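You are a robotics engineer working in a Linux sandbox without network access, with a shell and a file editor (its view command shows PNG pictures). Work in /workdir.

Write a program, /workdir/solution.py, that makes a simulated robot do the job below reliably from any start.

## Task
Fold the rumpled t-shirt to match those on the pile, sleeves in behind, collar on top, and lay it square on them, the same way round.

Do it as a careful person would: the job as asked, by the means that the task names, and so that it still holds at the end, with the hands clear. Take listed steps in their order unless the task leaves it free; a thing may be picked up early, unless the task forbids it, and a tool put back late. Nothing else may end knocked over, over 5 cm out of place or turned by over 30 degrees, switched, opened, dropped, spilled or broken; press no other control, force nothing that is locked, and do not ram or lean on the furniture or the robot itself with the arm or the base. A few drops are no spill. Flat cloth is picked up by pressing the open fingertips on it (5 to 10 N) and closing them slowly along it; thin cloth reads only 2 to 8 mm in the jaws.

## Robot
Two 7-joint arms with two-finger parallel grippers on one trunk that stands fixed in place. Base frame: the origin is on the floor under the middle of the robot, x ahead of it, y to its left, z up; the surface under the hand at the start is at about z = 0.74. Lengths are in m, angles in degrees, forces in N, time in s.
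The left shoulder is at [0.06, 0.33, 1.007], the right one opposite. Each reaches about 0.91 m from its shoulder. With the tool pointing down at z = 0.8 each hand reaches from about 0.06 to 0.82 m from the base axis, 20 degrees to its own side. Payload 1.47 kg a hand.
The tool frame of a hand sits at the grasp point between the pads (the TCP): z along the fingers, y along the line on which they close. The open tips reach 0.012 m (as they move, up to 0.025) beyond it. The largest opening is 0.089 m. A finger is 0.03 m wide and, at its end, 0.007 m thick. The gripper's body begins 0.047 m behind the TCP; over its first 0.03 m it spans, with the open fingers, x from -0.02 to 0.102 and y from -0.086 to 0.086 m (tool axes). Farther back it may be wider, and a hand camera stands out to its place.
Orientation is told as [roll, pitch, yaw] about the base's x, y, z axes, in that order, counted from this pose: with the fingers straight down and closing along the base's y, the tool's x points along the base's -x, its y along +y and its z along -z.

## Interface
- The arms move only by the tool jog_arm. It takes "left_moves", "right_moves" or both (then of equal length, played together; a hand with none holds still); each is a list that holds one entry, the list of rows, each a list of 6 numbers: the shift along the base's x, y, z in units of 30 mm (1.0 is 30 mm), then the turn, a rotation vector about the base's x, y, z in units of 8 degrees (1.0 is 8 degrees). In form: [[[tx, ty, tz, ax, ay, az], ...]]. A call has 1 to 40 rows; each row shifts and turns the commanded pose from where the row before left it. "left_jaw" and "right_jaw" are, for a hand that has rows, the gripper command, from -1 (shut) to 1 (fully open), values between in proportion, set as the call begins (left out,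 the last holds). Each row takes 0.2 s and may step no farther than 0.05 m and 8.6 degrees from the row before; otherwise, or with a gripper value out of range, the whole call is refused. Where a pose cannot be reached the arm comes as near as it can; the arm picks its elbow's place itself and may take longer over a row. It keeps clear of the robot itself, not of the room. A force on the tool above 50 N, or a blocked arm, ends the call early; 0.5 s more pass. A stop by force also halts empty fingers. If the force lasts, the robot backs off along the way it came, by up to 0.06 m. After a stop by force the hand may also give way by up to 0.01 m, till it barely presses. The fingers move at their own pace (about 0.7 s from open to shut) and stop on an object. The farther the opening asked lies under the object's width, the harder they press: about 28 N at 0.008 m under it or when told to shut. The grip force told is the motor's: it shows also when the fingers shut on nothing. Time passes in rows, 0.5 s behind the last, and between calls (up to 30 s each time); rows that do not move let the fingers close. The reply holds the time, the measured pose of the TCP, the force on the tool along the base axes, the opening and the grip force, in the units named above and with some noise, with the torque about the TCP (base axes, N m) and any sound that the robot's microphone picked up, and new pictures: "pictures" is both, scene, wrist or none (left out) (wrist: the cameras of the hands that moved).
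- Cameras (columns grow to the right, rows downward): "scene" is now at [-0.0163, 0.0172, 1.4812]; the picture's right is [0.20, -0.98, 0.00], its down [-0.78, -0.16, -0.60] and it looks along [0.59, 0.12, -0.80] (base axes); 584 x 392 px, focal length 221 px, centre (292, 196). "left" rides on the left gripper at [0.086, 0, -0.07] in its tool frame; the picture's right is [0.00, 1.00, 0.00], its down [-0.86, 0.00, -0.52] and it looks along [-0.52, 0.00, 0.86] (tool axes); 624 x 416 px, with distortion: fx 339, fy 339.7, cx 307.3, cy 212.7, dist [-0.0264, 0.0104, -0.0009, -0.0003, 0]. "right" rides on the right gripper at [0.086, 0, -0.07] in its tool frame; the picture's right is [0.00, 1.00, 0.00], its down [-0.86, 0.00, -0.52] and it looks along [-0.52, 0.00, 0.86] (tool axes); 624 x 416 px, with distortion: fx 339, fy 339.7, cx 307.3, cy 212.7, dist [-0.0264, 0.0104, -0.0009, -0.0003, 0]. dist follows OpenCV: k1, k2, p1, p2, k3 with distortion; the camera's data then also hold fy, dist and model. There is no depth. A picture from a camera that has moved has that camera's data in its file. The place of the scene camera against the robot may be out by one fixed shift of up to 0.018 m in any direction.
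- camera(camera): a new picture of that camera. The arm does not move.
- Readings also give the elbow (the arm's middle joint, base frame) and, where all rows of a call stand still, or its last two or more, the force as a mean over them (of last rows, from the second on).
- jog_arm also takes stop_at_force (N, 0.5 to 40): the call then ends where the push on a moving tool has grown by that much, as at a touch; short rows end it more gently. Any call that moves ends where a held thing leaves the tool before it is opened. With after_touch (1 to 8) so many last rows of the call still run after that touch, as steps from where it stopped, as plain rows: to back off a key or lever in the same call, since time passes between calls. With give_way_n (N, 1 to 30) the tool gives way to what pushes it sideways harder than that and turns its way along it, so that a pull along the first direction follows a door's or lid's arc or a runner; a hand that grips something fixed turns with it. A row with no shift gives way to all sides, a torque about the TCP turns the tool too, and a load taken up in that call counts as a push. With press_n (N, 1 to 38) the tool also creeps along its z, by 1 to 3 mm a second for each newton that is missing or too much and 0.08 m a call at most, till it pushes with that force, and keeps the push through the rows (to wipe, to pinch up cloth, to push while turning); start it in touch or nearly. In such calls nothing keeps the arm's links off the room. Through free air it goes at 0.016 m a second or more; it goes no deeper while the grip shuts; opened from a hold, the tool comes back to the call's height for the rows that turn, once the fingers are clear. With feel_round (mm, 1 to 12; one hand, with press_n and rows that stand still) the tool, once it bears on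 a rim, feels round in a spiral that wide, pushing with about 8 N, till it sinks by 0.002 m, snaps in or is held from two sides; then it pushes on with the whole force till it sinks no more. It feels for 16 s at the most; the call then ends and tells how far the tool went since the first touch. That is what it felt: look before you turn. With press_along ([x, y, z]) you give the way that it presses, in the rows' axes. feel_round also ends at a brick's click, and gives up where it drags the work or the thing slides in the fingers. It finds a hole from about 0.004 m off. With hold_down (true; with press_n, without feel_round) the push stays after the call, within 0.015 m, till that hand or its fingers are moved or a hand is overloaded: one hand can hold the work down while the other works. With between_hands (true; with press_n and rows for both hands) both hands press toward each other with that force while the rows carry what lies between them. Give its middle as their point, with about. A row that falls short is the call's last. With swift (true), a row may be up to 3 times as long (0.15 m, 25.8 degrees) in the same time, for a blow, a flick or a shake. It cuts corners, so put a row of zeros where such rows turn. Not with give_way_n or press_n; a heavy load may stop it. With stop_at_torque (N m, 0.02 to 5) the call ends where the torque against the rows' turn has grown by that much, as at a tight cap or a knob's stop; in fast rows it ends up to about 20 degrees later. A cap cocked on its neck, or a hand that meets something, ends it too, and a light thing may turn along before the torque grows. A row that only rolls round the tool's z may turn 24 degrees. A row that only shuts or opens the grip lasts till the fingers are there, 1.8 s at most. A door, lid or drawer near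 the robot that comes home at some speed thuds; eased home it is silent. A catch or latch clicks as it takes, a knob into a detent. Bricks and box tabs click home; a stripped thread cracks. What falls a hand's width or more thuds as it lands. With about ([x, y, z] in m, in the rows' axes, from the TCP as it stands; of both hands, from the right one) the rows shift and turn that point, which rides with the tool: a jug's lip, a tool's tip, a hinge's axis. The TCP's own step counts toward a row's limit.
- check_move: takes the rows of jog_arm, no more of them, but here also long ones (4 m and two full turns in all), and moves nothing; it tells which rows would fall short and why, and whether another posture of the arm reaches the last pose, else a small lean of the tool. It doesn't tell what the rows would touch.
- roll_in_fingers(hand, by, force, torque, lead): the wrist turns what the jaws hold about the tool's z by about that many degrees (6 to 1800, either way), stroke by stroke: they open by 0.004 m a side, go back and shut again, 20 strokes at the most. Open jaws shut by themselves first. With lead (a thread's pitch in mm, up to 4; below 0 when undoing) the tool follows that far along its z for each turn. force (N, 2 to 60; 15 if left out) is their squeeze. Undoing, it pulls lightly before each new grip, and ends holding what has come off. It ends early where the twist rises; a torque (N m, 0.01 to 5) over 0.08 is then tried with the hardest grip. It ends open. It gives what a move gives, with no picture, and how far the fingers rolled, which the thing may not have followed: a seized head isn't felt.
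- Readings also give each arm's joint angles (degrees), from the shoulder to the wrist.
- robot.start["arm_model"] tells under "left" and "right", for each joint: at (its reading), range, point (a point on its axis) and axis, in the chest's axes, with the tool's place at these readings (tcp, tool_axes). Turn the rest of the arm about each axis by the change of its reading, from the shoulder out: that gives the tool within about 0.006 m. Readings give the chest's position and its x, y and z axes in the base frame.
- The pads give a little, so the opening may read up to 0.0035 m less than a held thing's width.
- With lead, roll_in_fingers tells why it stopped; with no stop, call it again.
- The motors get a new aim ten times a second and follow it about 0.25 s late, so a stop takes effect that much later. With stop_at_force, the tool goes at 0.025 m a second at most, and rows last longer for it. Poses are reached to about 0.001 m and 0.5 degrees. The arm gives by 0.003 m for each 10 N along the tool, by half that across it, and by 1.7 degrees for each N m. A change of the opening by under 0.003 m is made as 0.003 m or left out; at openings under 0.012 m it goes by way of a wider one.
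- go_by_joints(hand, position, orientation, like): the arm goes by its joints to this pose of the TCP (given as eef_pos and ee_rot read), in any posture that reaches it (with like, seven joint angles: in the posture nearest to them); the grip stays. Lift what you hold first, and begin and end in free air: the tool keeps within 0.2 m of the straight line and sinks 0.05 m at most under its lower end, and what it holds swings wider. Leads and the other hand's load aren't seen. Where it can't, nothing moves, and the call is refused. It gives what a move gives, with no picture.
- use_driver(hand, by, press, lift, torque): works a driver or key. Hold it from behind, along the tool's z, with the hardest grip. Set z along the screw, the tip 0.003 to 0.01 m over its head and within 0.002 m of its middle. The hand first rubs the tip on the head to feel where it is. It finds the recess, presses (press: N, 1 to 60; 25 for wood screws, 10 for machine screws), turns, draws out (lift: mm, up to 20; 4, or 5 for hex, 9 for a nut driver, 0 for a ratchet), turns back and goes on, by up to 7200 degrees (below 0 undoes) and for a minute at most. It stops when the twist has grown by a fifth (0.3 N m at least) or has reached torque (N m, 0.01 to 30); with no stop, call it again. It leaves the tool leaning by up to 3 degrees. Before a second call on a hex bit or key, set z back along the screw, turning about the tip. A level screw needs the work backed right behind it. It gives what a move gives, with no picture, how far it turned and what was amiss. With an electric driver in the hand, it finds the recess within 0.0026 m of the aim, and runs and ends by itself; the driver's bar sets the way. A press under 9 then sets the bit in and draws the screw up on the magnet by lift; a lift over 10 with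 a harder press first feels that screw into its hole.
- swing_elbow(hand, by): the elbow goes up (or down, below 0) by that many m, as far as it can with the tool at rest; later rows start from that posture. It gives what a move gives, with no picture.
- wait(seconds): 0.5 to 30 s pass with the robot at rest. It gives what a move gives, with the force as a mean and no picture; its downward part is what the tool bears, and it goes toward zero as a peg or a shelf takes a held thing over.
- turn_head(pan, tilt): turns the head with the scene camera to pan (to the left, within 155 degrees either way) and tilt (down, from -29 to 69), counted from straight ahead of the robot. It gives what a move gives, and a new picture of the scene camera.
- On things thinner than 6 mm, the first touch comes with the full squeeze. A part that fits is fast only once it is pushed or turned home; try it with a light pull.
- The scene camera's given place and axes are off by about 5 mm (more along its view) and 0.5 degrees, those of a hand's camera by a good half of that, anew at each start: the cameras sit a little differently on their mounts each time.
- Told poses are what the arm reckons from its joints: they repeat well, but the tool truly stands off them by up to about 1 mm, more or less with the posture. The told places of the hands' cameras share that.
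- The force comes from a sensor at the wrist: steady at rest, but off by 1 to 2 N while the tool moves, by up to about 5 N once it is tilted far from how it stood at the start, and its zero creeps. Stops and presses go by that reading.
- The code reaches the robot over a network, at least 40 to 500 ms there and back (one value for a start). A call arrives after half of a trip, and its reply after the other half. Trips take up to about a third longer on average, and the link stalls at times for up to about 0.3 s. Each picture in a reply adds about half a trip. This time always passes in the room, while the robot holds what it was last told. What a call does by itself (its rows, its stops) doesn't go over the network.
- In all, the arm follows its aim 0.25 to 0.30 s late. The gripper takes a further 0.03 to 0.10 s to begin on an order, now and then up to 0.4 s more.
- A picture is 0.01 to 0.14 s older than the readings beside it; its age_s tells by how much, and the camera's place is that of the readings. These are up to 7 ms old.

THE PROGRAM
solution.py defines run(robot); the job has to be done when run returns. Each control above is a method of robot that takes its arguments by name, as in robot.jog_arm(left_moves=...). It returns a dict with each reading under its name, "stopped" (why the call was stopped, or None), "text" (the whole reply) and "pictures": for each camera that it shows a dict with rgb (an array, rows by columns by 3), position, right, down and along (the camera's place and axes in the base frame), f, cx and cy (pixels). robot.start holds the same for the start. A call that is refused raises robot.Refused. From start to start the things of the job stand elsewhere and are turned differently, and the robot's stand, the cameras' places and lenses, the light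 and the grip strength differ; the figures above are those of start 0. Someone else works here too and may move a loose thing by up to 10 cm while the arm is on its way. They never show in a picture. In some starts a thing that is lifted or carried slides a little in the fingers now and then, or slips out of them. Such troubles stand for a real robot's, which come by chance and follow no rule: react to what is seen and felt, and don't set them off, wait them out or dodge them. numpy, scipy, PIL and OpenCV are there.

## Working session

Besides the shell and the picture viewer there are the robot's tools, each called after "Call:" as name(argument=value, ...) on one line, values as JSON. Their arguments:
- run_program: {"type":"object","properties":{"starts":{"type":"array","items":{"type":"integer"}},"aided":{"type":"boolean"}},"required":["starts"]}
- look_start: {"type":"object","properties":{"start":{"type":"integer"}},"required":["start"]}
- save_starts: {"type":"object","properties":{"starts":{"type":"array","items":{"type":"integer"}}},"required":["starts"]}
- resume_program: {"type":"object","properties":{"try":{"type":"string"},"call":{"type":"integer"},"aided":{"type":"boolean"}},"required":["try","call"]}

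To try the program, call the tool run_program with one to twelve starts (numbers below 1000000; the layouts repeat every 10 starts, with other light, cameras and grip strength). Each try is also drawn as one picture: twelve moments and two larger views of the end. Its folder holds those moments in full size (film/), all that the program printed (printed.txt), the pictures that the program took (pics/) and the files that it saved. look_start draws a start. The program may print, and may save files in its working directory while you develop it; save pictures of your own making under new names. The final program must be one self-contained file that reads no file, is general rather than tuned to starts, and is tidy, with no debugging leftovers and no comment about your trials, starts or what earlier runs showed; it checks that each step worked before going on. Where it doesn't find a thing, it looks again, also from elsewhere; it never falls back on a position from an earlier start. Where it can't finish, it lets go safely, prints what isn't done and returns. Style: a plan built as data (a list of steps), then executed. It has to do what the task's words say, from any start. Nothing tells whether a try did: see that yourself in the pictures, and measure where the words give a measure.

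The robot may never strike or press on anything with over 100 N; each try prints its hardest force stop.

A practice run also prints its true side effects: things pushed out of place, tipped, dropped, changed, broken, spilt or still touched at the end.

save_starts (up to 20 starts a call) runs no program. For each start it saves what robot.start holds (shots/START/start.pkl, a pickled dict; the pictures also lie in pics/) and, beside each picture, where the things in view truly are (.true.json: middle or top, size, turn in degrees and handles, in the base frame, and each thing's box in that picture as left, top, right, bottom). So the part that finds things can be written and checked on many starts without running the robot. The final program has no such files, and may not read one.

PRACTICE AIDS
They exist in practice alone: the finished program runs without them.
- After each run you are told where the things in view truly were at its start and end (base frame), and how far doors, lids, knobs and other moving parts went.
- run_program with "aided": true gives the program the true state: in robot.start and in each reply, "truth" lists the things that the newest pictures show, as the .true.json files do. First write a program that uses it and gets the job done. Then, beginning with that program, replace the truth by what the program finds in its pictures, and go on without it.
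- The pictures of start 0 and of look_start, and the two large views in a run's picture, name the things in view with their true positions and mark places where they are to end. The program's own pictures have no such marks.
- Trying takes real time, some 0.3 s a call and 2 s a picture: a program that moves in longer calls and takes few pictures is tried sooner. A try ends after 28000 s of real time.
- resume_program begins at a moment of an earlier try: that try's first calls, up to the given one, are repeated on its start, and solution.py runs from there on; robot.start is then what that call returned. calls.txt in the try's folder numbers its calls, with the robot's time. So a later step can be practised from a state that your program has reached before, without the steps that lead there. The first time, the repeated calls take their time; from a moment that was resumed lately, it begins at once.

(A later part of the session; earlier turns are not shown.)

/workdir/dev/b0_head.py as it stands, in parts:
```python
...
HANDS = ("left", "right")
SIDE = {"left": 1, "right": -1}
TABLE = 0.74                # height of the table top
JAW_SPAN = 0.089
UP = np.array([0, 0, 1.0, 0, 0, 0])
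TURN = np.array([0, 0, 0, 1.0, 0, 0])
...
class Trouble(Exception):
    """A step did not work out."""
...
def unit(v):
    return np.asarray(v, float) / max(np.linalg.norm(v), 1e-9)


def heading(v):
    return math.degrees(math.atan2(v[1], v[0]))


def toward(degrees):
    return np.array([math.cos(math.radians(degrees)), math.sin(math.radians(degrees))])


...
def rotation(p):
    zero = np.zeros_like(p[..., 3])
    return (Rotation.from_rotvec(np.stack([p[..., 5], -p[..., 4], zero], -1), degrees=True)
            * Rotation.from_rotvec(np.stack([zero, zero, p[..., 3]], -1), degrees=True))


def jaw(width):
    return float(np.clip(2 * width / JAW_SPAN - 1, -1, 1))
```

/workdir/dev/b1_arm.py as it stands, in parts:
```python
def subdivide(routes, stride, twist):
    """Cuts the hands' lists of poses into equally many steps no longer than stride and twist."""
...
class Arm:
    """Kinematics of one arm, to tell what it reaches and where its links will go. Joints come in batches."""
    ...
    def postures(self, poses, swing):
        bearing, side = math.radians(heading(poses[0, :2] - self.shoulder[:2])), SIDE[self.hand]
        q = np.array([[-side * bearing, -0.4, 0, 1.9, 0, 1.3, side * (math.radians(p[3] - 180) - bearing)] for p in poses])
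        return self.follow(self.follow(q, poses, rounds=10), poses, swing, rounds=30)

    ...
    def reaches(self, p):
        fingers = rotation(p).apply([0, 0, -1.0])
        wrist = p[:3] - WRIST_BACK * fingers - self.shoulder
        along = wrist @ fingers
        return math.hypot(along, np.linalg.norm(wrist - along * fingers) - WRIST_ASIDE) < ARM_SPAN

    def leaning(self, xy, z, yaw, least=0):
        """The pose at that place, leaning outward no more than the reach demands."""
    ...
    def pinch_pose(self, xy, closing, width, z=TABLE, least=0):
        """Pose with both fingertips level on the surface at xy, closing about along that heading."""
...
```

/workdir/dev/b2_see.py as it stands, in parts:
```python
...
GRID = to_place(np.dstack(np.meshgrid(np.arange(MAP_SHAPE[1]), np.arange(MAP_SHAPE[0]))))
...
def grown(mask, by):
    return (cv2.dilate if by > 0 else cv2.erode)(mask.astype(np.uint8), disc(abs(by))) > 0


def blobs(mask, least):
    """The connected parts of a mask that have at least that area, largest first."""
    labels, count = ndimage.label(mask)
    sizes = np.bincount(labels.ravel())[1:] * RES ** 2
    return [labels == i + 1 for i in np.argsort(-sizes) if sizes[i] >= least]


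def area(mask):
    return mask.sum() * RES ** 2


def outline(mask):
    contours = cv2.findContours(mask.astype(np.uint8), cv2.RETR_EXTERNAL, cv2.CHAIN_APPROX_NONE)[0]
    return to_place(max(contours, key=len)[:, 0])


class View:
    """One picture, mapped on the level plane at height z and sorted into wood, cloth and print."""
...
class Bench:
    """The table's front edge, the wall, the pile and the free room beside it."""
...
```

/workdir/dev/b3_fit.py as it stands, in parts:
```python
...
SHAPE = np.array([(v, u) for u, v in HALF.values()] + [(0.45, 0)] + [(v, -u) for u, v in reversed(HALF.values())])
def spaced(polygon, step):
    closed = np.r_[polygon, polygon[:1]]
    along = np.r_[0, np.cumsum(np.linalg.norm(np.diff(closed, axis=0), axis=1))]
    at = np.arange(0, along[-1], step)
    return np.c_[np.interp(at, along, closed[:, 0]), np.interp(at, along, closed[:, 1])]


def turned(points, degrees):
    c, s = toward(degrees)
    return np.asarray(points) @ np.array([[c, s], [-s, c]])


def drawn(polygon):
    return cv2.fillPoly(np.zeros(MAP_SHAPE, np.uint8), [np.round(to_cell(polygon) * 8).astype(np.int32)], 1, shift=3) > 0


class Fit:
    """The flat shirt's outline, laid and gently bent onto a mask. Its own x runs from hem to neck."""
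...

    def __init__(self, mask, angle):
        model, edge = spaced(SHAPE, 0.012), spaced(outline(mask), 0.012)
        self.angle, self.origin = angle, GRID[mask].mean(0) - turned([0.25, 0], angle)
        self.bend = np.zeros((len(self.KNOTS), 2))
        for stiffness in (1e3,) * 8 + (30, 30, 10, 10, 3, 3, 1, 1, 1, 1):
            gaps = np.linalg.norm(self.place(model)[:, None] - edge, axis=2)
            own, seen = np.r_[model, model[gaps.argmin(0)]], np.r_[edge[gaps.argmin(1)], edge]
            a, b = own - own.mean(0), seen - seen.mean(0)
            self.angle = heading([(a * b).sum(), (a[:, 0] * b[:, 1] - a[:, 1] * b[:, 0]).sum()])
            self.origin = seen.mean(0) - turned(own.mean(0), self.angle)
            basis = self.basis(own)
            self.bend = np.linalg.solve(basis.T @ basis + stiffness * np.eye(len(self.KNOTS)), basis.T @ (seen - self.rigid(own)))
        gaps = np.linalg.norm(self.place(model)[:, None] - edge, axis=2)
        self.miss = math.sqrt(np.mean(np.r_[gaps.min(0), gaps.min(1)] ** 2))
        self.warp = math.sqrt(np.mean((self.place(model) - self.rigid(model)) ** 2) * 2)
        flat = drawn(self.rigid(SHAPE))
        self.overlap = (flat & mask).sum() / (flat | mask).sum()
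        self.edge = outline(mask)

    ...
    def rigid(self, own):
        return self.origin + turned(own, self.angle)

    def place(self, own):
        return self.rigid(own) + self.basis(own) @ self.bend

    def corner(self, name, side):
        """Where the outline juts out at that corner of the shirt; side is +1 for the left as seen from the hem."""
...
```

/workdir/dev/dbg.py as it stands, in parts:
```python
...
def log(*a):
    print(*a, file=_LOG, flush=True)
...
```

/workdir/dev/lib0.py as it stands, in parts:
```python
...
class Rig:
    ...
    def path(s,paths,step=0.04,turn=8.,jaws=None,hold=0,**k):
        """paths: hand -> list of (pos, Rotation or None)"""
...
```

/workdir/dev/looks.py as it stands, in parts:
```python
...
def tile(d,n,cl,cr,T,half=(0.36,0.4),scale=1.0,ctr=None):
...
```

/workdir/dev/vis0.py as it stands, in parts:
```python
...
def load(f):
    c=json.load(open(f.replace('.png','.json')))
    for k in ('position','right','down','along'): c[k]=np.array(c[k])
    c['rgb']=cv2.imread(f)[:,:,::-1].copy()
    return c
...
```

View /tmp/m.png

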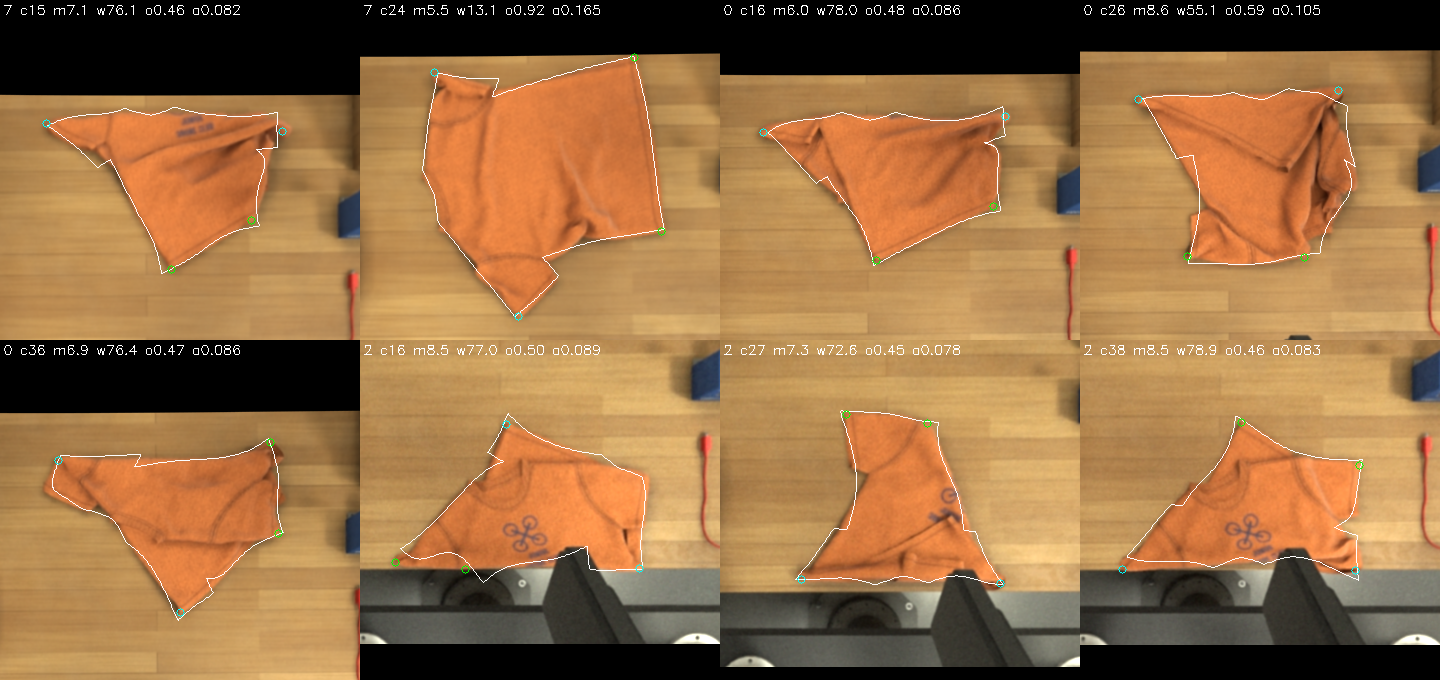

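```bash
cd /workdir/dev; python3 - <<'EOF'
s=open('b3_fit.py').read()
s=s.replace('''    def __init__(self, mask, angle):
        model, edge = spaced(SHAPE, 0.012), spaced(outline(mask), 0.012)
        self.angle, self.origin = angle, GRID[mask].mean(0) - turned([0.25, 0], angle)''','''    def __init__(self, mask, angle, left=1, right=-1):
        self.shape = np.clip(SHAPE, [0, right], [1, left])
        model, edge = spaced(self.shape, 0.012), spaced(outline(mask), 0.012)
        self.angle, self.origin = angle, edge.mean(0) - turned(model.mean(0), angle)''').replace("flat = drawn(self.rigid(SHAPE))","flat = drawn(self.rigid(self.shape))")
s=s.replace('''    def place(self, own):''','''    def own(self, xy):
        return turned(xy - self.origin, -self.angle)

    def place(self, own):''')
s+='''class Box:
    """The rectangle that a folded shirt fills. Its own x runs about along the given heading."""

    def __init__(self, mask, angle):
        self.edge = outline(mask)
        angles = angle + np.arange(-30, 30.1, 0.5)
        spans = np.array([np.percentile(turned(self.edge, -a), [8, 92], axis=0) for a in angles])
        best = np.argmin(np.prod(spans[:, 1] - spans[:, 0], axis=1))
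        self.angle, self.size = angles[best], spans[best, 1] - spans[best, 0]
        self.middle = turned(spans[best].mean(0), self.angle)
        self.fill = area(mask) / self.size.prod()
        self.jut = np.max(np.abs(self.own(self.edge)) - self.size / 2)

    def own(self, xy):
        return turned(xy - self.middle, -self.angle)

    def place(self, own):
        return self.middle + turned(own, self.angle)


'''
open('b3_fit.py','w').write(s)
EOF
cat > b4_hands.py <<'EOF'
# ---------------------------------------------------------------- moving

class Hands:
    """Both arms: planned routes, pinches and releases."""

    def __init__(self, robot):
        self.robot = robot
        self.now = robot.start
        self.arm = {h: Arm(h, robot.start) for h in HANDS}
        self.wall = 0.54

    def call(self, name, **arguments):
        try:
            reply = getattr(self.robot, name)(**arguments)
        except self.robot.Refused as refusal:
            raise Trouble(f"{name} was refused: {refusal}") from None
        self.now = {**self.now, **reply}
        return reply

    def pose(self, hand, near=180):
        turn = Rotation.from_euler("xyz", self.now[hand + "_ee_rot"], degrees=True)
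        fingers = turn.apply([0, 0, -1.0])
        lean = unit(fingers[:2]) * math.degrees(math.acos(np.clip(-fingers[2], -1, 1)))
        yaw = (rotation(pose((0, 0), 0, 0, lean)).inv() * turn).as_rotvec(degrees=True)[2]
        place = self.now[hand + "_eef_pos"]
        return pose(place, place[2], near + wrapped(yaw - near), lean)

    def joints(self, hand):
        return np.radians(self.now[hand + "_joint angles"])

    def holds(self, hand):
        return 0.0008 < self.now[hand + "_opening"] < 0.03 and self.now[hand + "_gripper_force"] > 2

    def plan(self, routes):
        return plan(self.arm, routes, self.wall, {h: self.joints(h) for h in HANDS})

    def prepare(self, routes):
        """Brings the hands to the heads of their routes in the best postures; returns the routes turned to suit."""
        risk, choice = self.plan(routes)
        log("risk", round(risk, 2), {h: (t, np.degrees(q).round().tolist()) for h, (t, q) in choice.items()})
        routes = {h: [p + TURN * choice[h][0] for p in r] for h, r in routes.items()}
        for h, (_, q) in choice.items():
            p = routes[h][0]
            for _ in range(2):
                if np.abs(self.joints(h) - q).max() > 0.25:
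                    self.call("go_by_joints", hand=h, position=p[:3].tolist(), like=np.degrees(q).tolist(),
                              orientation=rotation(p).as_euler("xyz", degrees=True).tolist())
        return routes

    def move(self, routes, jaws=None, speed=0.24, rest=0, pictures="none", **options):
        """Plays each hand's list of poses together; speed is in m/s."""
        if speed > 0.25:
            options["swift"] = True
        steps = subdivide({h: [self.pose(h, r[0][3]), *r] for h, r in routes.items()}, speed * 0.2, 8.3 * np.clip(speed / 0.25, 1, 3))
        rows = {h: np.c_[np.diff(s[:, :3], axis=0) / 0.03, (rotation(s[1:]) * rotation(s[:-1]).inv()).as_rotvec(degrees=True) / 8].tolist()
                + [[0.0] * 6] * rest for h, s in steps.items()}
        total = len(next(iter(rows.values())))
        for first in range(0, total, 40):
            reply = self.call("jog_arm", **{h + "_moves": [r[first:first + 40]] for h, r in rows.items()},
                              **{h + "_jaw": jaw(w) for h, w in (jaws or {}).items()},
                              pictures=pictures if first + 40 >= total else "none", **options)
            if reply["stopped"]:
                break
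        return reply

    def reach(self, routes, jaws=None, **options):
        """A move that has to arrive."""
        reply = self.move(routes, jaws, **options)
        if reply["stopped"] or any(np.linalg.norm(self.pose(h)[:3] - r[-1][:3]) > 0.025 for h, r in routes.items()):
            raise Trouble(f"a move ended early ({reply['stopped'] or 'out of reach'})")
        return reply

    def carry(self, routes, **options):
        """A move through which the hands have to keep their hold."""
        reply = self.reach(routes, **options)
        if not all(self.holds(h) for h in routes):
            raise Trouble("the cloth is not in the fingers")
        return reply

    def stay(self, hands, rows, jaws=None, **options):
        return self.call("jog_arm", **{h + "_moves": [[[0.0] * 6] * rows] for h in hands},
                         **{h + "_jaw": jaw(w) for h, w in (jaws or {}).items()}, **options)

    def pinch(self, hands, force=6):
        """Presses the open fingertips on the cloth and closes them along it."""
        self.stay(hands, 3, press_n=force, press_along=[0, 0, -1])
        self.stay(hands, 3, {h: 0 for h in hands}, press_n=force, press_along=[0, 0, -1])
        if any(self.now[h + "_gripper_force"] < 12 for h in hands):
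            self.stay(hands, 1, {h: 0 for h in hands})
        if not all(self.holds(h) for h in hands):
            raise Trouble("a pinch caught no cloth")


EOF
python3 - <<'EOF'
s=open('/workdir/dev/b0_head.py').read()
s=s.replace('''def toward(degrees):''','''def wrapped(degrees):
    return (degrees + 180) % 360 - 180


def toward(degrees):''')
open('/workdir/dev/b0_head.py','w').write(s)
EOF
cat > b5_job.py <<'EOF'
# ---------------------------------------------------------------- the job

def part(routes, first, last=None):
    return {h: r[first:last] for h, r in routes.items()}


class Job:
    def __init__(self, robot):
        self.hands = Hands(robot)
        self.arm = self.hands.arm
        self.near, self.middle = 0.33, 0.03
        self.held = None

    # ---- looking

    def views(self):
        poses = {h: pose((self.near + 0.03, self.middle + SIDE[h] * 0.17), 1.3, 180, (38, 0)) for h in HANDS}
        for h, p in poses.items():
            swings = np.array([0, -0.05, 0.05, -0.1, 0.1])
            q = self.arm[h].postures(np.tile(p, (len(swings), 1)), swings)
            q = q[np.argmin(self.arm[h].risk(q, self.hands.wall - 0.03) + np.abs(swings))]
            self.hands.call("go_by_joints", hand=h, position=p[:3].tolist(), like=np.degrees(q).tolist(),
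                            orientation=rotation(p).as_euler("xyz", degrees=True).tolist())
        pictures = self.hands.stay(HANDS, 1, {h: JAW_SPAN for h in HANDS}, pictures="wrist")["pictures"]
        return [View(pictures[h]) for h in HANDS]

    def survey(self):
        self.bench = b = Bench(self.views())
        self.hands.wall, self.near, self.middle = b.wall, max(b.front + 0.02, 0.33), b.middle
        self.centre = float(np.clip(0, b.right + 0.3, b.left - 0.3))
        log("bench", np.round([b.front, b.wall, b.left, b.right], 3))
        self.hands.call("turn_head", pan=0, tilt=45)

    def look(self):
        self.seen = a, b = self.views()
        found = blobs((a.cloth | b.cloth) & ~a.wood & ~b.wood & ~grown(self.bench.pile_mask, 0.01), 0.01)
        if not found:
            raise Trouble("the shirt is not in view")
        self.mask = found[0]
        self.face_up = area(self.mask & a.print & b.print) > 6e-4
        log("area", round(area(self.mask), 4), "print", area(self.mask & a.print & b.print))

    def inset(self, xy, by=0.022):
        near = self.mask & (np.linalg.norm(GRID - xy, axis=2) < 0.05)
        return xy + unit(GRID[near].mean(0) - xy) * by

    def bulk(self, xy):
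        return area(self.mask & (np.linalg.norm(GRID - xy, axis=2) < 0.08))

    # ---- handling

    def aloft(self, hand, p):
        """A pose above p in free air, on the hand's own side."""
        side = SIDE[hand]
        return self.arm[hand].leaning((np.clip(p[0], 0.44, 0.66), side * max(side * p[1], side * self.middle + 0.16)), TABLE + 0.27, p[3])

    def whole(self, routes):
        """Adds the ways in and out to routes that run from the pinch to the release."""
        return {h: [self.aloft(h, r[0]), r[0] + UP * 0.06, *r, r[-1] + UP * 0.06, self.aloft(h, r[-1])] for h, r in routes.items()}

    def take(self, routes, width):
        """Pinches the cloth at the heads of the routes; returns the rest of them."""
        routes = self.hands.prepare(self.whole(routes))
        self.hands.reach(part(routes, 0, 2), {h: width for h in routes}, speed=0.45)
        self.hands.reach({h: [r[2] + UP * 0.01] for h, r in routes.items()})
        self.hands.pinch(list(routes))
        return part(routes, 3, -2)

    def let_go(self, routes, way, width=0.04):
        """Opens the fingers at the ends of the routes and leaves, at first along `way`."""
        on = np.r_[way, 0, 0, 0, 0]
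        self.hands.move({h: [r[-1], r[-1], r[-1] + on + UP * 0.01, r[-1] + on + UP * 0.06] for h, r in routes.items()}, {h: width for h in routes})
        self.hands.reach({h: [self.aloft(h, r[-1])] for h, r in routes.items()}, speed=0.45)

    def spread_routes(self, left, right, span, y, length):
        line = heading(left - right)
        far = min(self.near + length + 0.06, 0.88)
        routes = {}
        for h, xy in zip(HANDS, (left, right)):
            arm, grip = self.arm[h], self.arm[h].pinch_pose(xy, line + 90, 0.045)
            yaw = grip[3] + wrapped(90 - line)
            routes[h] = [grip, arm.leaning(grip[:2], TABLE + 0.14, grip[3])] + self.lay_route(h, yaw, span, y, length)
        return routes

    def lay_route(self, hand, yaw, span, y, length):
        far, high = min(self.near + length + 0.06, 0.88), TABLE + length + 0.04
        profile = [(0.5, high), (far, high), (far - 0.07, high - 0.09), (self.near + 0.07, TABLE + 0.065), (self.near + 0.02, TABLE + 0.035)]
        return [self.arm[hand].leaning((x, y + SIDE[hand] * span / 2), z, yaw) for x, z in profile]

    def spread(self, left, right, y, length=0.46):
        """Holds the shirt up by two points, draws them taut and lays it down toward the robot."""
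        span = np.linalg.norm(left - right)
        routes = self.take(self.spread_routes(left, right, span, y, length), 0.045)
        self.hands.carry(part(routes, 0, 2), speed=0.4)
        self.hands.move({h: [self.arm[h].leaning((r[1][0], y + SIDE[h] * 0.33), r[1][2], r[1][3])] for h, r in routes.items()}, stop_at_force=3, pictures="scene")
        span = np.linalg.norm(self.hands.pose("left")[:3] - self.hands.pose("right")[:3]) - 0.012
        log("span", span)
        routes = {h: self.lay_route(h, r[1][3], span, y, length) for h, r in routes.items()}
        self.hands.carry(routes)
        self.let_go(routes, (-0.01, 0), 0.05)
        self.held = [r[-1][:2] for r in routes.values()]

    def open_out(self):
        edge = outline(self.mask)[::2]
        if self.held is None:
            gaps = np.linalg.norm(edge[:, None] - edge, axis=2)
            ends = edge[list(np.unravel_index(gaps.argmax(), gaps.shape))]
            self.known = None
        else:
            new = edge[edge[:, 0].argmax()]
            low = edge[edge[:, 0] < self.near + 0.09]
            old = [low[np.argmax(SIDE[h] * low[:, 1] - 0.5 * low[:, 0])] for h in HANDS]
            log("bulk", [self.bulk(p) for p in old])
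            ends = [new, old[self.known] if self.known is not None else min(old, key=self.bulk)]
            self.known = int(ends[0][1] < ends[1][1])
        left, right = sorted((self.inset(p) for p in ends), key=lambda p: -p[1])
        y = self.middle + (0 if self.known is None else 0.05 * (2 * self.known - 1))
        self.spread(left, right, y, 0.42)

    def lay_out(self, fit):
        side = -1 if self.face_up else 1
        left, right = (self.inset(fit.corner("hem", s)) for s in (side, -side))
        self.spread(left, right, self.centre)

    def fold_over(self, grips, closing, goals, width, rise=0.75):
        """Pinches the cloth at the grips and carries it in an arc to the goals."""
        routes = {}
        for h, xy in grips.items():
            arm, grip, way = self.arm[h], self.arm[h].pinch_pose(xy, closing, width), goals[h] - xy
            arc = [(0.08, 0.4), (0.28, 0.85), (0.5, 1), (0.72, 0.85), (0.92, 0.4), (1, 0)]
            routes[h] = [grip] + [arm.leaning(xy + way * f, TABLE + 0.035 + up * max(rise * np.linalg.norm(way) / 2 - 0.01, 0.02), grip[3]) for f, up in arc]
        routes = self.take(routes, width)
        self.hands.carry(routes, speed=0.16, pictures="scene")
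        self.let_go(routes, unit(way) * 0.01)

    def fold_side(self, fit, side, crease):
        own, other = HANDS[::side]
        grips = {own: fit.own(fit.corner("tip", side)) + [-0.012, -side * 0.03], other: fit.own(fit.corner("hem", side)) + [0.025, -side * 0.02]}
        log("fold_side", grips, crease)
        self.fold_over({h: fit.rigid(p) for h, p in grips.items()}, fit.angle + 90,
                       {h: fit.rigid([p[0], 2 * crease - p[1]]) for h, p in grips.items()}, 0.04)

    def fold_up(self, box):
        half = box.size / 2
        grips = {h: box.place([-half[0] + 0.018, SIDE[h] * (half[1] - 0.03)]) for h in HANDS}
        self.fold_over(grips, box.angle, {h: box.place([half[0] - 0.025, SIDE[h] * (half[1] - 0.03)]) for h in HANDS}, 0.045)

    def see_pile(self):
        at, arm = self.bench.pile_at, self.arm["left"]
        p = pose((max(at[0] - 0.12, 0.36), at[1] - 0.06), 1.12, 180, (22, 6))
        p = self.hands.prepare({"left": [p, p + UP * 0.01]})["left"][0]
        picture = self.hands.reach({"left": [p]}, {"left": JAW_SPAN}, rest=2, pictures="wrist")["pictures"]["left"]
        view = View(picture, TABLE + 0.03)
        mask = min(blobs(view.cloth, 0.02), key=lambda m: np.linalg.norm(GRID[m].mean(0) - at))
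        box = Box(mask, 0)
        log("pile", box.middle, box.size, box.angle, box.jut, "print", GRID[mask & view.print].mean(0))
        return box

    def transfer(self, box, pile):
        arm, length, top = self.arm["left"], box.size[0], TABLE + 0.041
        grip = arm.pinch_pose(box.place([-length / 2 + 0.018, 0]), box.angle, 0.05)
        yaw = grip[3] + 180 + pile.angle - box.angle
        hang = length - 0.01
        route = [grip] + [arm.leaning(box.place([-length / 2 + 0.018 + f * hang, 0]), TABLE + 0.02 + up * hang, grip[3]) for f, up in ((0.1, 0.35), (0.4, 0.75), (0.8, 1.05), (0.8, 1.35))]
        end = -pile.size[0] / 2 + 0.015
        route += [arm.leaning(pile.place([end + f * hang, 0]), top + 0.012 + up * hang, yaw) for f, up in ((1, 1.2), (1, 1.03), (0.85, 0.92), (0.4, 0.62), (0.12, 0.28), (0, 0.08))]
        routes = self.take({"left": route}, 0.05)
        self.hands.carry(part(routes, 0, 4), speed=0.16, pictures="scene")
        self.hands.carry(part(routes, 4, 5), speed=0.2, pictures="scene")
        self.hands.carry(part(routes, 5), speed=0.12, pictures="scene")
        self.let_go(routes, -toward(pile.angle) * 0.01, 0.05)


def fitlog(f):
    log("fit", f.origin.round(3), round(f.angle, 1), "miss %.4f warp %.4f overlap %.3f" % (f.miss, f.warp, f.overlap))
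    return f


def boxlog(b):
    log("box", b.middle.round(3), b.size.round(3), b.angle, "fill %.2f jut %.3f" % (b.fill, b.jut))
    return b


def attempt(robot):
    J = Job(robot)
    J.survey()
    pile = J.see_pile()
    for _ in range(5):
        J.look()
        fit = fitlog(Fit.best(J.mask))
        if fit.overlap > 0.86 and abs(fit.angle) < 20 and not J.face_up:
            break
        J.lay_out(fit) if fit.overlap > 0.72 else J.open_out()
    else:
        return
    W = 0.21
    J.fold_side(fit, 1, W / 2)
    J.look()
    fit = fitlog(Fit(J.mask, fit.angle, left=W / 2))
    J.fold_side(fit, -1, -W / 2)
    J.look()
    box = boxlog(Box(J.mask, fit.angle))
    J.fold_up(box)
    J.look()
    box = boxlog(Box(J.mask, box.angle))
    J.transfer(box, pile)
    J.see_pile()


def run(robot):
    try:
        attempt(robot)
    except Exception:
        import traceback
        log("ERR", traceback.format_exc())
EOF
cat > build.sh <<'EOF'
#!/bin/bash
cd /workdir/dev
cat b0_head.py b1_arm.py b2_see.py b3_fit.py > core.py
cat core.py b4_hands.py dbg.py ${1:-b5_job.py} > ../solution.py
python3 -m py_compile ../solution.py
EOF
chmod +x build.sh; ./build.sh
cat > fake.py <<'EOF'
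"""kinematic stand-in for the robot, to check planning offline"""
import pickle,sys,os,numpy as np
os.chdir('/tmp'); sys.path.insert(0,'/workdir')
import solution as S
from solution import *
S.log=lambda *a: print('    ',*a) if VERB[0] else None
VERB=[1]
LAY={0:(0.35,0.69,(0.555,0.507),-0.33),1:(0.40,0.79,(0.604,0.607),-0.23),2:(0.25,0.69,(0.454,0.507),-0.33),3:(0.25,0.59,(0.454,0.407),-0.43),5:(0.30,0.54,(0.504,0.357),-0.48),6:(0.35,0.79,(0.555,0.607),-0.23),7:(0.30,0.79,(0.504,0.607),-0.23),9:(0.20,0.54,(0.404,0.357),-0.48)}
class R:
    class Refused(Exception): pass
    def __init__(s): s.start=pickle.load(open('/workdir/shots/0/start.pkl','rb'))
class Stop(Exception): pass
def job(L):
    J=Job(R()); f,w,p,r=LAY[L]
    class B: front=f; wall=w; left=p[1]-0.11; right=r; pile_at=np.array(p); middle=(left+r)/2
    J.bench=b=B; J.hands.wall,J.near,J.middle=w,max(f+0.02,0.33),b.middle
    J.centre=float(np.clip(0,b.right+0.3,b.left-0.3))
    for h in HANDS:
        P=pose((J.near+0.03,J.middle+SIDE[h]*0.17),1.3,180,(38,0)); J.hands.now[h+'_joint angles']=np.degrees(J.arm[h].postures(P[None],np.array([0.]))[0])
    def prep(routes):
        risk,ch=J.hands.plan(routes); raise Stop('%.1f '%risk+' '.join('%s%d %s'%(h[0],routes[h][0][3]+t,np.degrees(q).round().astype(int).tolist()) for h,(t,q) in ch.items())+' lean %s'%[int(max(np.linalg.norm(p[4:]) for p in r)) for r in routes.values()])
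    J.hands.prepare=prep
    return J
def T(name,f):
    try: f()
    except (Stop,Trouble) as e: print('  ',name,e)
if __name__=='__main__':
    import time
    VERB[0]=0
    for L in (1,0,5,9):
        J=job(L); print('L',L); n,m,c=J.near,J.middle,J.centre; A=np.array; t=time.time()
        T('s1',lambda:J.spread(A([J.bench.front+0.25,m+0.13]),A([J.bench.front+0.2,m-0.13]),m,0.42))
        T('s2',lambda:J.spread(A([n+0.02,m+0.22]),A([n+0.29,m+0.03]),m+0.05,0.42))
        T('s3 cross far',lambda:J.spread(A([n+0.33,m-0.14]),A([n+0.02,m-0.14]),c))
        T('s3 own far',lambda:J.spread(A([n+0.02,m-0.14]),A([n+0.33,m-0.14]),c))
        mask=drawn(SHAPE+[n,c]); f=Fit(mask,0)
        T('left',lambda:J.fold_side(f,1,0.105)); T('right',lambda:J.fold_side(f,-1,-0.105))
        T('up',lambda:J.fold_up(Box(drawn(np.clip(SHAPE,[0,-.105],[1,.105])+[n,c]),0)))
        rect=A([[-.12,-.105],[.12,-.105],[.12,.105],[-.12,.105]])
        T('tr',lambda:J.transfer(Box(drawn(rect+[n+0.34,c]),0),Box(drawn(rect+J.bench.pile_at),0)))
        T('pile',lambda:J.see_pile())
        print(time.time()-t)
EOF
python3 fake.py
```

```text
L 1
   s1 0.8 l259 [4, 23, 0, 79, 0, 77, 83] r259 [29, 30, 0, 69, 0, 81, -50] lean [57, 75]
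   s2 27.5 l144 [-4, -19, 0, 129, 0, 70, -39] r174 [57, 53, -67, 55, 50, 89, 13] lean [57, 74]
   s3 cross far 0.0 l180 [3, 26, 0, 76, 0, 79, 3] r180 [30, 2, 9, 108, 0, 70, 39] lean [66, 75]
   s3 own far 0.0 l180 [5, -18, 0, 128, 0, 70, 5] r180 [27, 38, 0, 57, 0, 78, 27] lean [66, 75]
   left 1.9 l179 [-38, 40, 63, 74, -35, 86, 21] r179 [51, 3, -13, 107, 1, 71, 38] lean [18, 0]
   right 0.0 l179 [36, -20, -27, 127, -9, 71, 14] r179 [-20, 46, 65, 65, -41, 91, 35] lean [39, 0]
   up 0.0 l270 [35, -21, -26, 128, -9, 71, 104] r90 [48, 2, -9, 108, 0, 70, 128] lean [27, 48]
   tr 0.0 l90 [3, 25, 0, 76, 0, 78, -87] lean [45]
   pile 0.0 l180 [-28, -17, -1, 117, 6, 58, -31] lean [22]
1.0153613090515137
L 0
   s1 0.0 l259 [14, 16, 0, 90, 0, 74, 93] r259 [23, 10, 0, 97, 0, 73, -57] lean [54, 60]
   s2 0.0 l144 [11, -17, 0, 127, 0, 70, -24] r144 [19, 34, 0, 62, 0, 83, 54] lean [50, 59]
   s3 cross far 0.0 l180 [13, 29, 0, 70, 0, 80, 13] r180 [28, -9, 0, 119, 0, 69, 28] lean [72, 72]
   s3 own far 0.0 l180 [20, -14, 0, 125, 0, 70, 20] r180 [19, 34, 0, 62, 0, 83, 19] lean [72, 72]
   left 0.0 l179 [-14, 31, 34, 73, -17, 81, 18] r179 [65, -11, -34, 119, -6, 70, 34] lean [12, 0]
   right 0.0 l179 [55, -17, -32, 124, -9, 70, 27] r179 [-14, 31, 34, 73, -17, 81, 18] lean [15, 0]
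   up 0.0 l270 [55, -17, -31, 124, -9, 70, 118] r90 [28, -9, 0, 119, 0, 69, 118] lean [18, 18]
   tr 0.0 l90 [-16, 21, 37, 87, -13, 76, -68] lean [39]
   pile 0.0 l180 [-17, -34, 0, 131, 1, 61, -18] lean [22]
0.9801504611968994
L 5
   s1 0.0 l79 [30, 18, 0, 87, 0, 75, -71] r79 [7, -6, 0, 117, 0, 69, 108] lean [57, 42]
   s2 0.0 l144 [31, -7, 0, 117, 0, 70, -4] r144 [5, 17, 0, 88, 0, 75, 41] lean [48, 42]
   s3 cross far 0.0 l160 [26, 38, 0, 58, 0, 82, 6] r180 [8, -18, 0, 128, 0, 70, 8] lean [62, 57]
   s3 own far 0.0 l180 [34, 0, 3, 110, 0, 70, 37] r180 [-19, 30, 34, 75, -16, 80, 14] lean [62, 57]
   left 0.0 l179 [14, 30, 0, 69, 0, 81, 14] r179 [38, -20, -26, 128, -9, 71, 16] lean [12, 0]
   right 0.0 l179 [40, 0, -3, 110, 0, 70, 37] r179 [-20, 29, 34, 75, -16, 80, 13] lean [0, 0]
   up 0.0 l270 [40, 0, -3, 110, 0, 70, 127] r90 [38, -20, -26, 128, -9, 71, 106] lean [15, 6]
   tr 0.0 l90 [3, 25, 35, 82, -14, 78, -52] lean [36]
   pile 0.0 l180 [7, -46, 4, 137, -7, 69, 11] lean [22]
0.8934247493743896
L 9
   s1 0.0 l79 [30, 1, 7, 108, 0, 70, -64] r79 [8, -18, 0, 128, 0, 70, 109] lean [57, 42]
   s2 0.0 l144 [31, -7, 0, 117, 0, 70, -4] r144 [5, 17, 0, 88, 0, 75, 41] lean [48, 42]
   s3 cross far 0.0 l160 [26, 38, 0, 58, 0, 82, 6] r180 [8, -18, 0, 128, 0, 70, 8] lean [62, 57]
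   s3 own far 0.0 l180 [34, 0, 3, 110, 0, 70, 37] r180 [-19, 30, 34, 75, -16, 80, 14] lean [62, 57]
   left 0.0 l179 [14, 30, 0, 69, 0, 81, 14] r179 [38, -20, -26, 128, -9, 71, 16] lean [12, 0]
   right 0.0 l179 [40, 0, -3, 110, 0, 70, 37] r179 [-20, 29, 34, 75, -16, 80, 13] lean [0, 0]
   up 0.0 l270 [40, 0, -3, 110, 0, 70, 127] r90 [38, -20, -26, 128, -9, 71, 106] lean [15, 6]
   tr 0.9 l90 [-15, 36, 64, 80, -32, 83, -42] lean [36]
   pile 0.0 l180 [7, -51, 4, 139, -7, 72, 11] lean [22]
0.9058997631072998
```

```bash
cd /workdir/dev; python3 - <<'EOF'
s=open('b5_job.py').read()
a=s.index("    def spread_routes"); b=s.index("    def spread(self")
s=s[:a]+'''    def lay_routes(self, yaws, span, y, length):
        """From the hanging shirt to the end of laying it down toward the robot."""
        at = lambda x, z: {h: self.arm[h].leaning((x, y + SIDE[h] * span / 2), z, yaws[h]) for h in HANDS}
        far, high = self.near + length + 0.06, TABLE + length + 0.04
        while not all(self.arm[h].reaches(p) for h, p in at(far, high).items()):
            far -= 0.01
        stops = [at(0.5, high), at(far, high), at(far - 0.07, high - 0.09), at(self.near + 0.07, TABLE + 0.065), at(self.near + 0.02, TABLE + 0.035)]
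        return {h: [s[h] for s in stops] for h in HANDS}

    def spread_routes(self, left, right, span, y, length):
        line = heading(left - right)
        grips = {h: self.arm[h].pinch_pose(xy, line + 90, 0.045) for h, xy in zip(HANDS, (left, right))}
        lay = self.lay_routes({h: p[3] + wrapped(90 - line) for h, p in grips.items()}, span, y, length)
        return {h: [p, self.arm[h].leaning(p[:2], TABLE + 0.14, p[3]), *lay[h]] for h, p in grips.items()}

'''+s[b:]
s=s.replace("routes = {h: self.lay_route(h, r[1][3], span, y, length) for h, r in routes.items()}","routes = self.lay_routes({h: r[1][3] for h, r in routes.items()}, span, y, length)")
open('b5_job.py','w').write(s)
EOF
./build.sh; python3 fake.py | grep -E "L |s[123]"
```

```text
L 1
   s1 0.0 l259 [4, 23, 0, 79, 0, 77, 83] r259 [29, 30, 0, 69, 0, 81, -50] lean [51, 71]
   s2 0.0 l144 [-4, -19, 0, 129, 0, 70, -39] r174 [27, 38, 0, 58, 0, 78, 32] lean [48, 72]
   s3 cross far 0.0 l180 [3, 26, 0, 76, 0, 79, 3] r180 [30, 2, 9, 108, 0, 70, 39] lean [62, 75]
   s3 own far 0.0 l180 [5, -18, 0, 128, 0, 70, 5] r180 [27, 38, 0, 57, 0, 78, 27] lean [62, 75]
L 0
   s1 0.0 l259 [14, 16, 0, 90, 0, 74, 93] r259 [23, 10, 0, 97, 0, 73, -57] lean [54, 60]
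   s2 0.0 l144 [11, -17, 0, 127, 0, 70, -24] r144 [19, 34, 0, 62, 0, 83, 54] lean [50, 59]
   s3 cross far 0.0 l180 [13, 29, 0, 70, 0, 80, 13] r180 [28, -9, 0, 119, 0, 69, 28] lean [75, 75]
   s3 own far 0.0 l180 [20, -14, 0, 125, 0, 70, 20] r180 [19, 34, 0, 62, 0, 83, 19] lean [75, 75]
L 5
   s1 0.0 l79 [30, 18, 0, 87, 0, 75, -71] r79 [7, -6, 0, 117, 0, 69, 108] lean [57, 42]
   s2 0.0 l144 [31, -7, 0, 117, 0, 70, -4] r144 [5, 17, 0, 88, 0, 75, 41] lean [48, 42]
   s3 cross far 0.0 l160 [26, 38, 0, 58, 0, 82, 6] r180 [8, -18, 0, 128, 0, 70, 8] lean [62, 57]
   s3 own far 0.0 l180 [34, 0, 3, 110, 0, 70, 37] r180 [-19, 30, 34, 75, -16, 80, 14] lean [62, 57]
L 9
   s1 0.0 l79 [30, 1, 7, 108, 0, 70, -64] r79 [8, -18, 0, 128, 0, 70, 109] lean [57, 42]
   s2 0.0 l144 [31, -7, 0, 117, 0, 70, -4] r144 [5, 17, 0, 88, 0, 75, 41] lean [48, 42]
   s3 cross far 0.0 l160 [26, 38, 0, 58, 0, 82, 6] r180 [8, -18, 0, 128, 0, 70, 8] lean [62, 57]
   s3 own far 0.0 l180 [34, 0, 3, 110, 0, 70, 37] r180 [-19, 30, 34, 75, -16, 80, 14] lean [62, 57]
```

Call:
run_program(starts=[0,1,2,3,4,5,6,7,8,9], aided=true)

```text
start 0: the program ran to its end; ended at 288 s after 101 calls; force stops 0; side effects: none; picture: runs/007_start0/film.png
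truly, at the start (base frame, m): rumpled orange t-shirt middle [0.573, 0.05, 0.766], its own corners (two of the hem, then the upper outer ends) [[0.518, 0.026, 0.746], [0.544, 0.074, 0.742], [0.583, 0.017, 0.741], [0.57, 0.196, 0.747]], the middle of its top edge [0.612, 0.089, 0.742], 20% lying open; red plug middle [0.598, -0.35, 0.746], turned -90.0 degrees
truly, at the end (base frame, m): rumpled orange t-shirt middle [0.539, 0.511, 0.8], its own corners (two of the hem, then the upper outer ends) [[0.634, 0.483, 0.792], [0.629, 0.595, 0.804], [0.577, 0.585, 0.81], [0.556, 0.436, 0.807]], the middle of its top edge [0.658, 0.506, 0.783], 21% lying open; folded orange t-shirt middle [0.555, 0.507, 0.771], turned -89.0 degrees; folded orange t-shirt middle [0.563, 0.512, 0.75], turned -91.0 degrees
solution.py:660: RuntimeWarning: Mean of empty slice.
  log("pile", box.middle, box.size, box.angle, box.jut, "print", GRID[mask & view.print].mean(0))
  ret = um.true_divide(

start 1: the program ran to its end; ended at 311 s after 117 calls; force stops 0; side effects: none; picture: runs/007_start1/film.png
truly, at the start (base frame, m): rumpled orange t-shirt middle [0.662, 0.251, 0.766], its own corners (two of the hem, then the upper outer ends) [[0.611, 0.22, 0.746], [0.63, 0.27, 0.742], [0.677, 0.22, 0.741], [0.637, 0.395, 0.747]], the middle of its top edge [0.695, 0.295, 0.742], 20% lying open
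truly, at the end (base frame, m): rumpled orange t-shirt middle [0.591, 0.607, 0.8], its own corners (two of the hem, then the upper outer ends) [[0.689, 0.639, 0.792], [0.684, 0.518, 0.79], [0.634, 0.525, 0.81], [0.566, 0.633, 0.799]], the middle of its top edge [0.702, 0.595, 0.802], 22% lying open; folded orange t-shirt middle [0.604, 0.607, 0.771], turned -89.0 degrees; folded orange t-shirt middle [0.613, 0.612, 0.75], turned -91.0 degrees

start 2: the program ran to its end; ended at 263 s after 101 calls; force stops 0; side effects: none; picture: runs/007_start2/film.png
truly, at the start (base frame, m): rumpled orange t-shirt middle [0.518, 0.03, 0.766], its own corners (two of the hem, then the upper outer ends) [[0.46, 0.019, 0.746], [0.494, 0.059, 0.742], [0.521, -0.004, 0.741], [0.545, 0.174, 0.747]], the middle of its top edge [0.565, 0.06, 0.742], 20% lying open; red plug middle [0.498, -0.35, 0.746], turned -90.0 degrees; folded orange t-shirt middle [0.454, 0.507, 0.771], turned -89.0 degrees; folded orange t-shirt middle [0.463, 0.512, 0.75], turned -91.0 degrees
truly, at the end (base frame, m): rumpled orange t-shirt middle [0.445, 0.506, 0.802], its own corners (two of the hem, then the upper outer ends) [[0.509, 0.582, 0.786], [0.535, 0.415, 0.79], [0.497, 0.472, 0.798], [0.459, 0.581, 0.812]], the middle of its top edge [0.531, 0.522, 0.783], 22% lying open; folded orange t-shirt middle [0.454, 0.507, 0.771], turned -89.0 degrees; folded orange t-shirt middle [0.463, 0.512, 0.75], turned -91.0 degrees

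start 3: the program ran to its end; ended at 256 s after 103 calls; force stops 0; side effects: none; picture: runs/007_start3/film.png
truly, at the start (base frame, m): rumpled orange t-shirt middle [0.525, 0.011, 0.766], its own corners (two of the hem, then the upper outer ends) [[0.471, -0.014, 0.746], [0.495, 0.034, 0.742], [0.536, -0.022, 0.741], [0.517, 0.157, 0.747]], the middle of its top edge [0.563, 0.051, 0.742], 21% lying open; folded orange t-shirt middle [0.454, 0.407, 0.771], turned -89.0 degrees; red plug middle [0.498, -0.45, 0.746], turned -90.0 degrees; folded orange t-shirt middle [0.463, 0.412, 0.75], turned -91.0 degrees
truly, at the end (base frame, m): rumpled orange t-shirt middle [0.471, 0.403, 0.8], its own corners (two of the hem, then the upper outer ends) [[0.541, 0.366, 0.783], [0.537, 0.455, 0.784], [0.595, 0.475, 0.775], [0.493, 0.345, 0.805]], the middle of its top edge [0.571, 0.422, 0.785], 25% lying open; folded orange t-shirt middle [0.454, 0.407, 0.771], turned -89.0 degrees; folded orange t-shirt middle [0.463, 0.412, 0.75], turned -91.0 degrees
solution.py:660: RuntimeWarning: Mean of empty slice.
  log("pile", box.middle, box.size, box.angle, box.jut, "print", GRID[mask & view.print].mean(0))
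  ret = um.true_divide(

start 4: the program ran to its end; ended at 257 s after 104 calls; force stops 0; side effects: none; picture: runs/007_start4/film.png
truly, at the start (base frame, m): rumpled orange t-shirt middle [0.633, 0.122, 0.766], its own corners (two of the hem, then the upper outer ends) [[0.581, 0.092, 0.746], [0.601, 0.142, 0.742], [0.647, 0.09, 0.741], [0.613, 0.267, 0.747]], the middle of its top edge [0.667, 0.165, 0.742], 20% lying open; red plug middle [0.598, -0.35, 0.746], turned -90.0 degrees; folded orange t-shirt middle [0.554, 0.507, 0.771], turned -89.0 degrees
truly, at the end (base frame, m): rumpled orange t-shirt middle [0.571, 0.504, 0.802], its own corners (two of the hem, then the upper outer ends) [[0.687, 0.483, 0.784], [0.592, 0.511, 0.783], [0.637, 0.579, 0.783], [0.626, 0.404, 0.763]], the middle of its top edge [0.632, 0.488, 0.784], 24% lying open; folded orange t-shirt middle [0.554, 0.507, 0.771], turned -89.0 degrees; folded orange t-shirt middle [0.563, 0.512, 0.75], turned -91.0 degrees
solution.py:660: RuntimeWarning: Mean of empty slice.
  log("pile", box.middle, box.size, box.angle, box.jut, "print", GRID[mask & view.print].mean(0))
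  ret = um.true_divide(

start 5: the program ran to its end; ended at 174 s after 55 calls; force stops 1, the hardest at 59 N; side effects: none; picture: runs/007_start5/film.png
truly, at the start (base frame, m): rumpled orange t-shirt middle [0.476, -0.044, 0.766], its own corners (two of the hem, then the upper outer ends) [[0.417, -0.043, 0.746], [0.459, -0.011, 0.742], [0.472, -0.079, 0.741], [0.534, 0.09, 0.747]], the middle of its top edge [0.528, -0.025, 0.742], 20% lying open; folded orange t-shirt middle [0.504, 0.357, 0.771], turned -89.0 degrees
truly, at the end (base frame, m): rumpled orange t-shirt middle [0.571, -0.041, 0.745], its own corners (two of the hem, then the upper outer ends) [[0.336, 0.119, 0.756], [0.331, -0.201, 0.742], [0.673, -0.21, 0.741], [0.706, 0.141, 0.741]], the middle of its top edge [0.792, -0.038, 0.742], 90% lying open; folded orange t-shirt middle [0.504, 0.357, 0.771], turned -89.0 degrees; red plug middle [0.548, -0.5, 0.746], turned -90.0 degrees; folded orange t-shirt middle [0.513, 0.362, 0.75], turned -91.0 degrees

start 6: the program ran to its end; ended at 249 s after 103 calls; force stops 0; side effects: none; picture: runs/007_start6/film.png
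truly, at the start (base frame, m): rumpled orange t-shirt middle [0.624, 0.22, 0.766], its own corners (two of the hem, then the upper outer ends) [[0.583, 0.176, 0.746], [0.588, 0.23, 0.742], [0.646, 0.193, 0.741], [0.563, 0.353, 0.747]], the middle of its top edge [0.645, 0.271, 0.742], 20% lying open; folded orange t-shirt middle [0.555, 0.607, 0.771], turned -89.0 degrees; folded orange t-shirt middle [0.563, 0.612, 0.75], turned -91.0 degrees; red plug middle [0.598, -0.25, 0.746], turned -90.0 degrees
truly, at the end (base frame, m): rumpled orange t-shirt middle [0.561, 0.601, 0.8], its own corners (two of the hem, then the upper outer ends) [[0.65, 0.537, 0.795], [0.662, 0.681, 0.791], [0.694, 0.581, 0.759], [0.534, 0.519, 0.803]], the middle of its top edge [0.667, 0.603, 0.783], 26% lying open; folded orange t-shirt middle [0.555, 0.607, 0.771], turned -89.0 degrees; folded orange t-shirt middle [0.563, 0.612, 0.75], turned -91.0 degrees
solution.py:660: RuntimeWarning: Mean of empty slice.
  log("pile", box.middle, box.size, box.angle, box.jut, "print", GRID[mask & view.print].mean(0))
  ret = um.true_divide(

start 7: the program ran to its end; ended at 264 s after 101 calls; force stops 0; side effects: none; picture: runs/007_start7/film.png
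truly, at the start (base frame, m): rumpled orange t-shirt middle [0.564, 0.233, 0.766], its own corners (two of the hem, then the upper outer ends) [[0.506, 0.22, 0.746], [0.54, 0.261, 0.742], [0.568, 0.198, 0.741], [0.59, 0.376, 0.747]], the middle of its top edge [0.61, 0.263, 0.742], 20% lying open; red plug middle [0.548, -0.25, 0.746], turned -90.0 degrees
truly, at the end (base frame, m): rumpled orange t-shirt middle [0.5, 0.607, 0.801], its own corners (two of the hem, then the upper outer ends) [[0.596, 0.531, 0.785], [0.57, 0.674, 0.783], [0.621, 0.66, 0.778], [0.499, 0.567, 0.809]], the middle of its top edge [0.586, 0.572, 0.786], 25% lying open; folded orange t-shirt middle [0.504, 0.607, 0.771], turned -89.0 degrees; folded orange t-shirt middle [0.513, 0.612, 0.75], turned -91.0 degrees
solution.py:660: RuntimeWarning: Mean of empty slice.
  log("pile", box.middle, box.size, box.angle, box.jut, "print", GRID[mask & view.print].mean(0))
  ret = um.true_divide(

start 8: the program ran to its end; ended at 257 s after 97 calls; force stops 0; side effects: club tee is still touched; picture: runs/007_start8/film.png
truly, at the start (base frame, m): rumpled orange t-shirt middle [0.574, 0.21, 0.766], its own corners (two of the hem, then the upper outer ends) [[0.532, 0.168, 0.746], [0.539, 0.222, 0.742], [0.596, 0.183, 0.741], [0.519, 0.345, 0.747]], the middle of its top edge [0.597, 0.26, 0.742], 21% lying open; red plug middle [0.548, -0.25, 0.746], turned -90.0 degrees; folded orange t-shirt middle [0.505, 0.607, 0.771], turned -89.0 degrees; folded orange t-shirt middle [0.513, 0.612, 0.75], turned -91.0 degrees
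truly, at the end (base frame, m): rumpled orange t-shirt middle [0.686, 0.409, 0.927], its own corners (two of the hem, then the upper outer ends) [[0.736, 0.4, 0.812], [0.632, 0.44, 0.792], [0.697, 0.468, 0.783], [0.668, 0.373, 0.906]], the middle of its top edge [0.673, 0.376, 0.84], 11% lying open; folded orange t-shirt middle [0.505, 0.607, 0.771], turned -89.0 degrees; folded orange t-shirt middle [0.513, 0.612, 0.75], turned -91.0 degrees

start 9: the program ran to its end; ended at 118 s after 46 calls; force stops 0; side effects: club tee is still touched; picture: runs/007_start9/film.png
truly, at the start (base frame, m): rumpled orange t-shirt middle [0.473, -0.092, 0.766], its own corners (two of the hem, then the upper outer ends) [[0.42, -0.121, 0.746], [0.442, -0.071, 0.742], [0.486, -0.125, 0.741], [0.457, 0.053, 0.747]], the middle of its top edge [0.508, -0.051, 0.742], 20% lying open; folded orange t-shirt middle [0.404, 0.357, 0.771], turned -89.0 degrees; red plug middle [0.448, -0.5, 0.746], turned -90.0 degrees; folded orange t-shirt middle [0.413, 0.362, 0.75], turned -91.0 degrees
truly, at the end (base frame, m): rumpled orange t-shirt middle [0.5, -0.041, 0.983], its own corners (two of the hem, then the upper outer ends) [[0.497, 0.116, 1.222], [0.498, -0.196, 1.225], [0.45, -0.205, 0.836], [0.584, 0.144, 0.838]], the middle of its top edge [0.49, -0.028, 0.763], 12% lying open
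```

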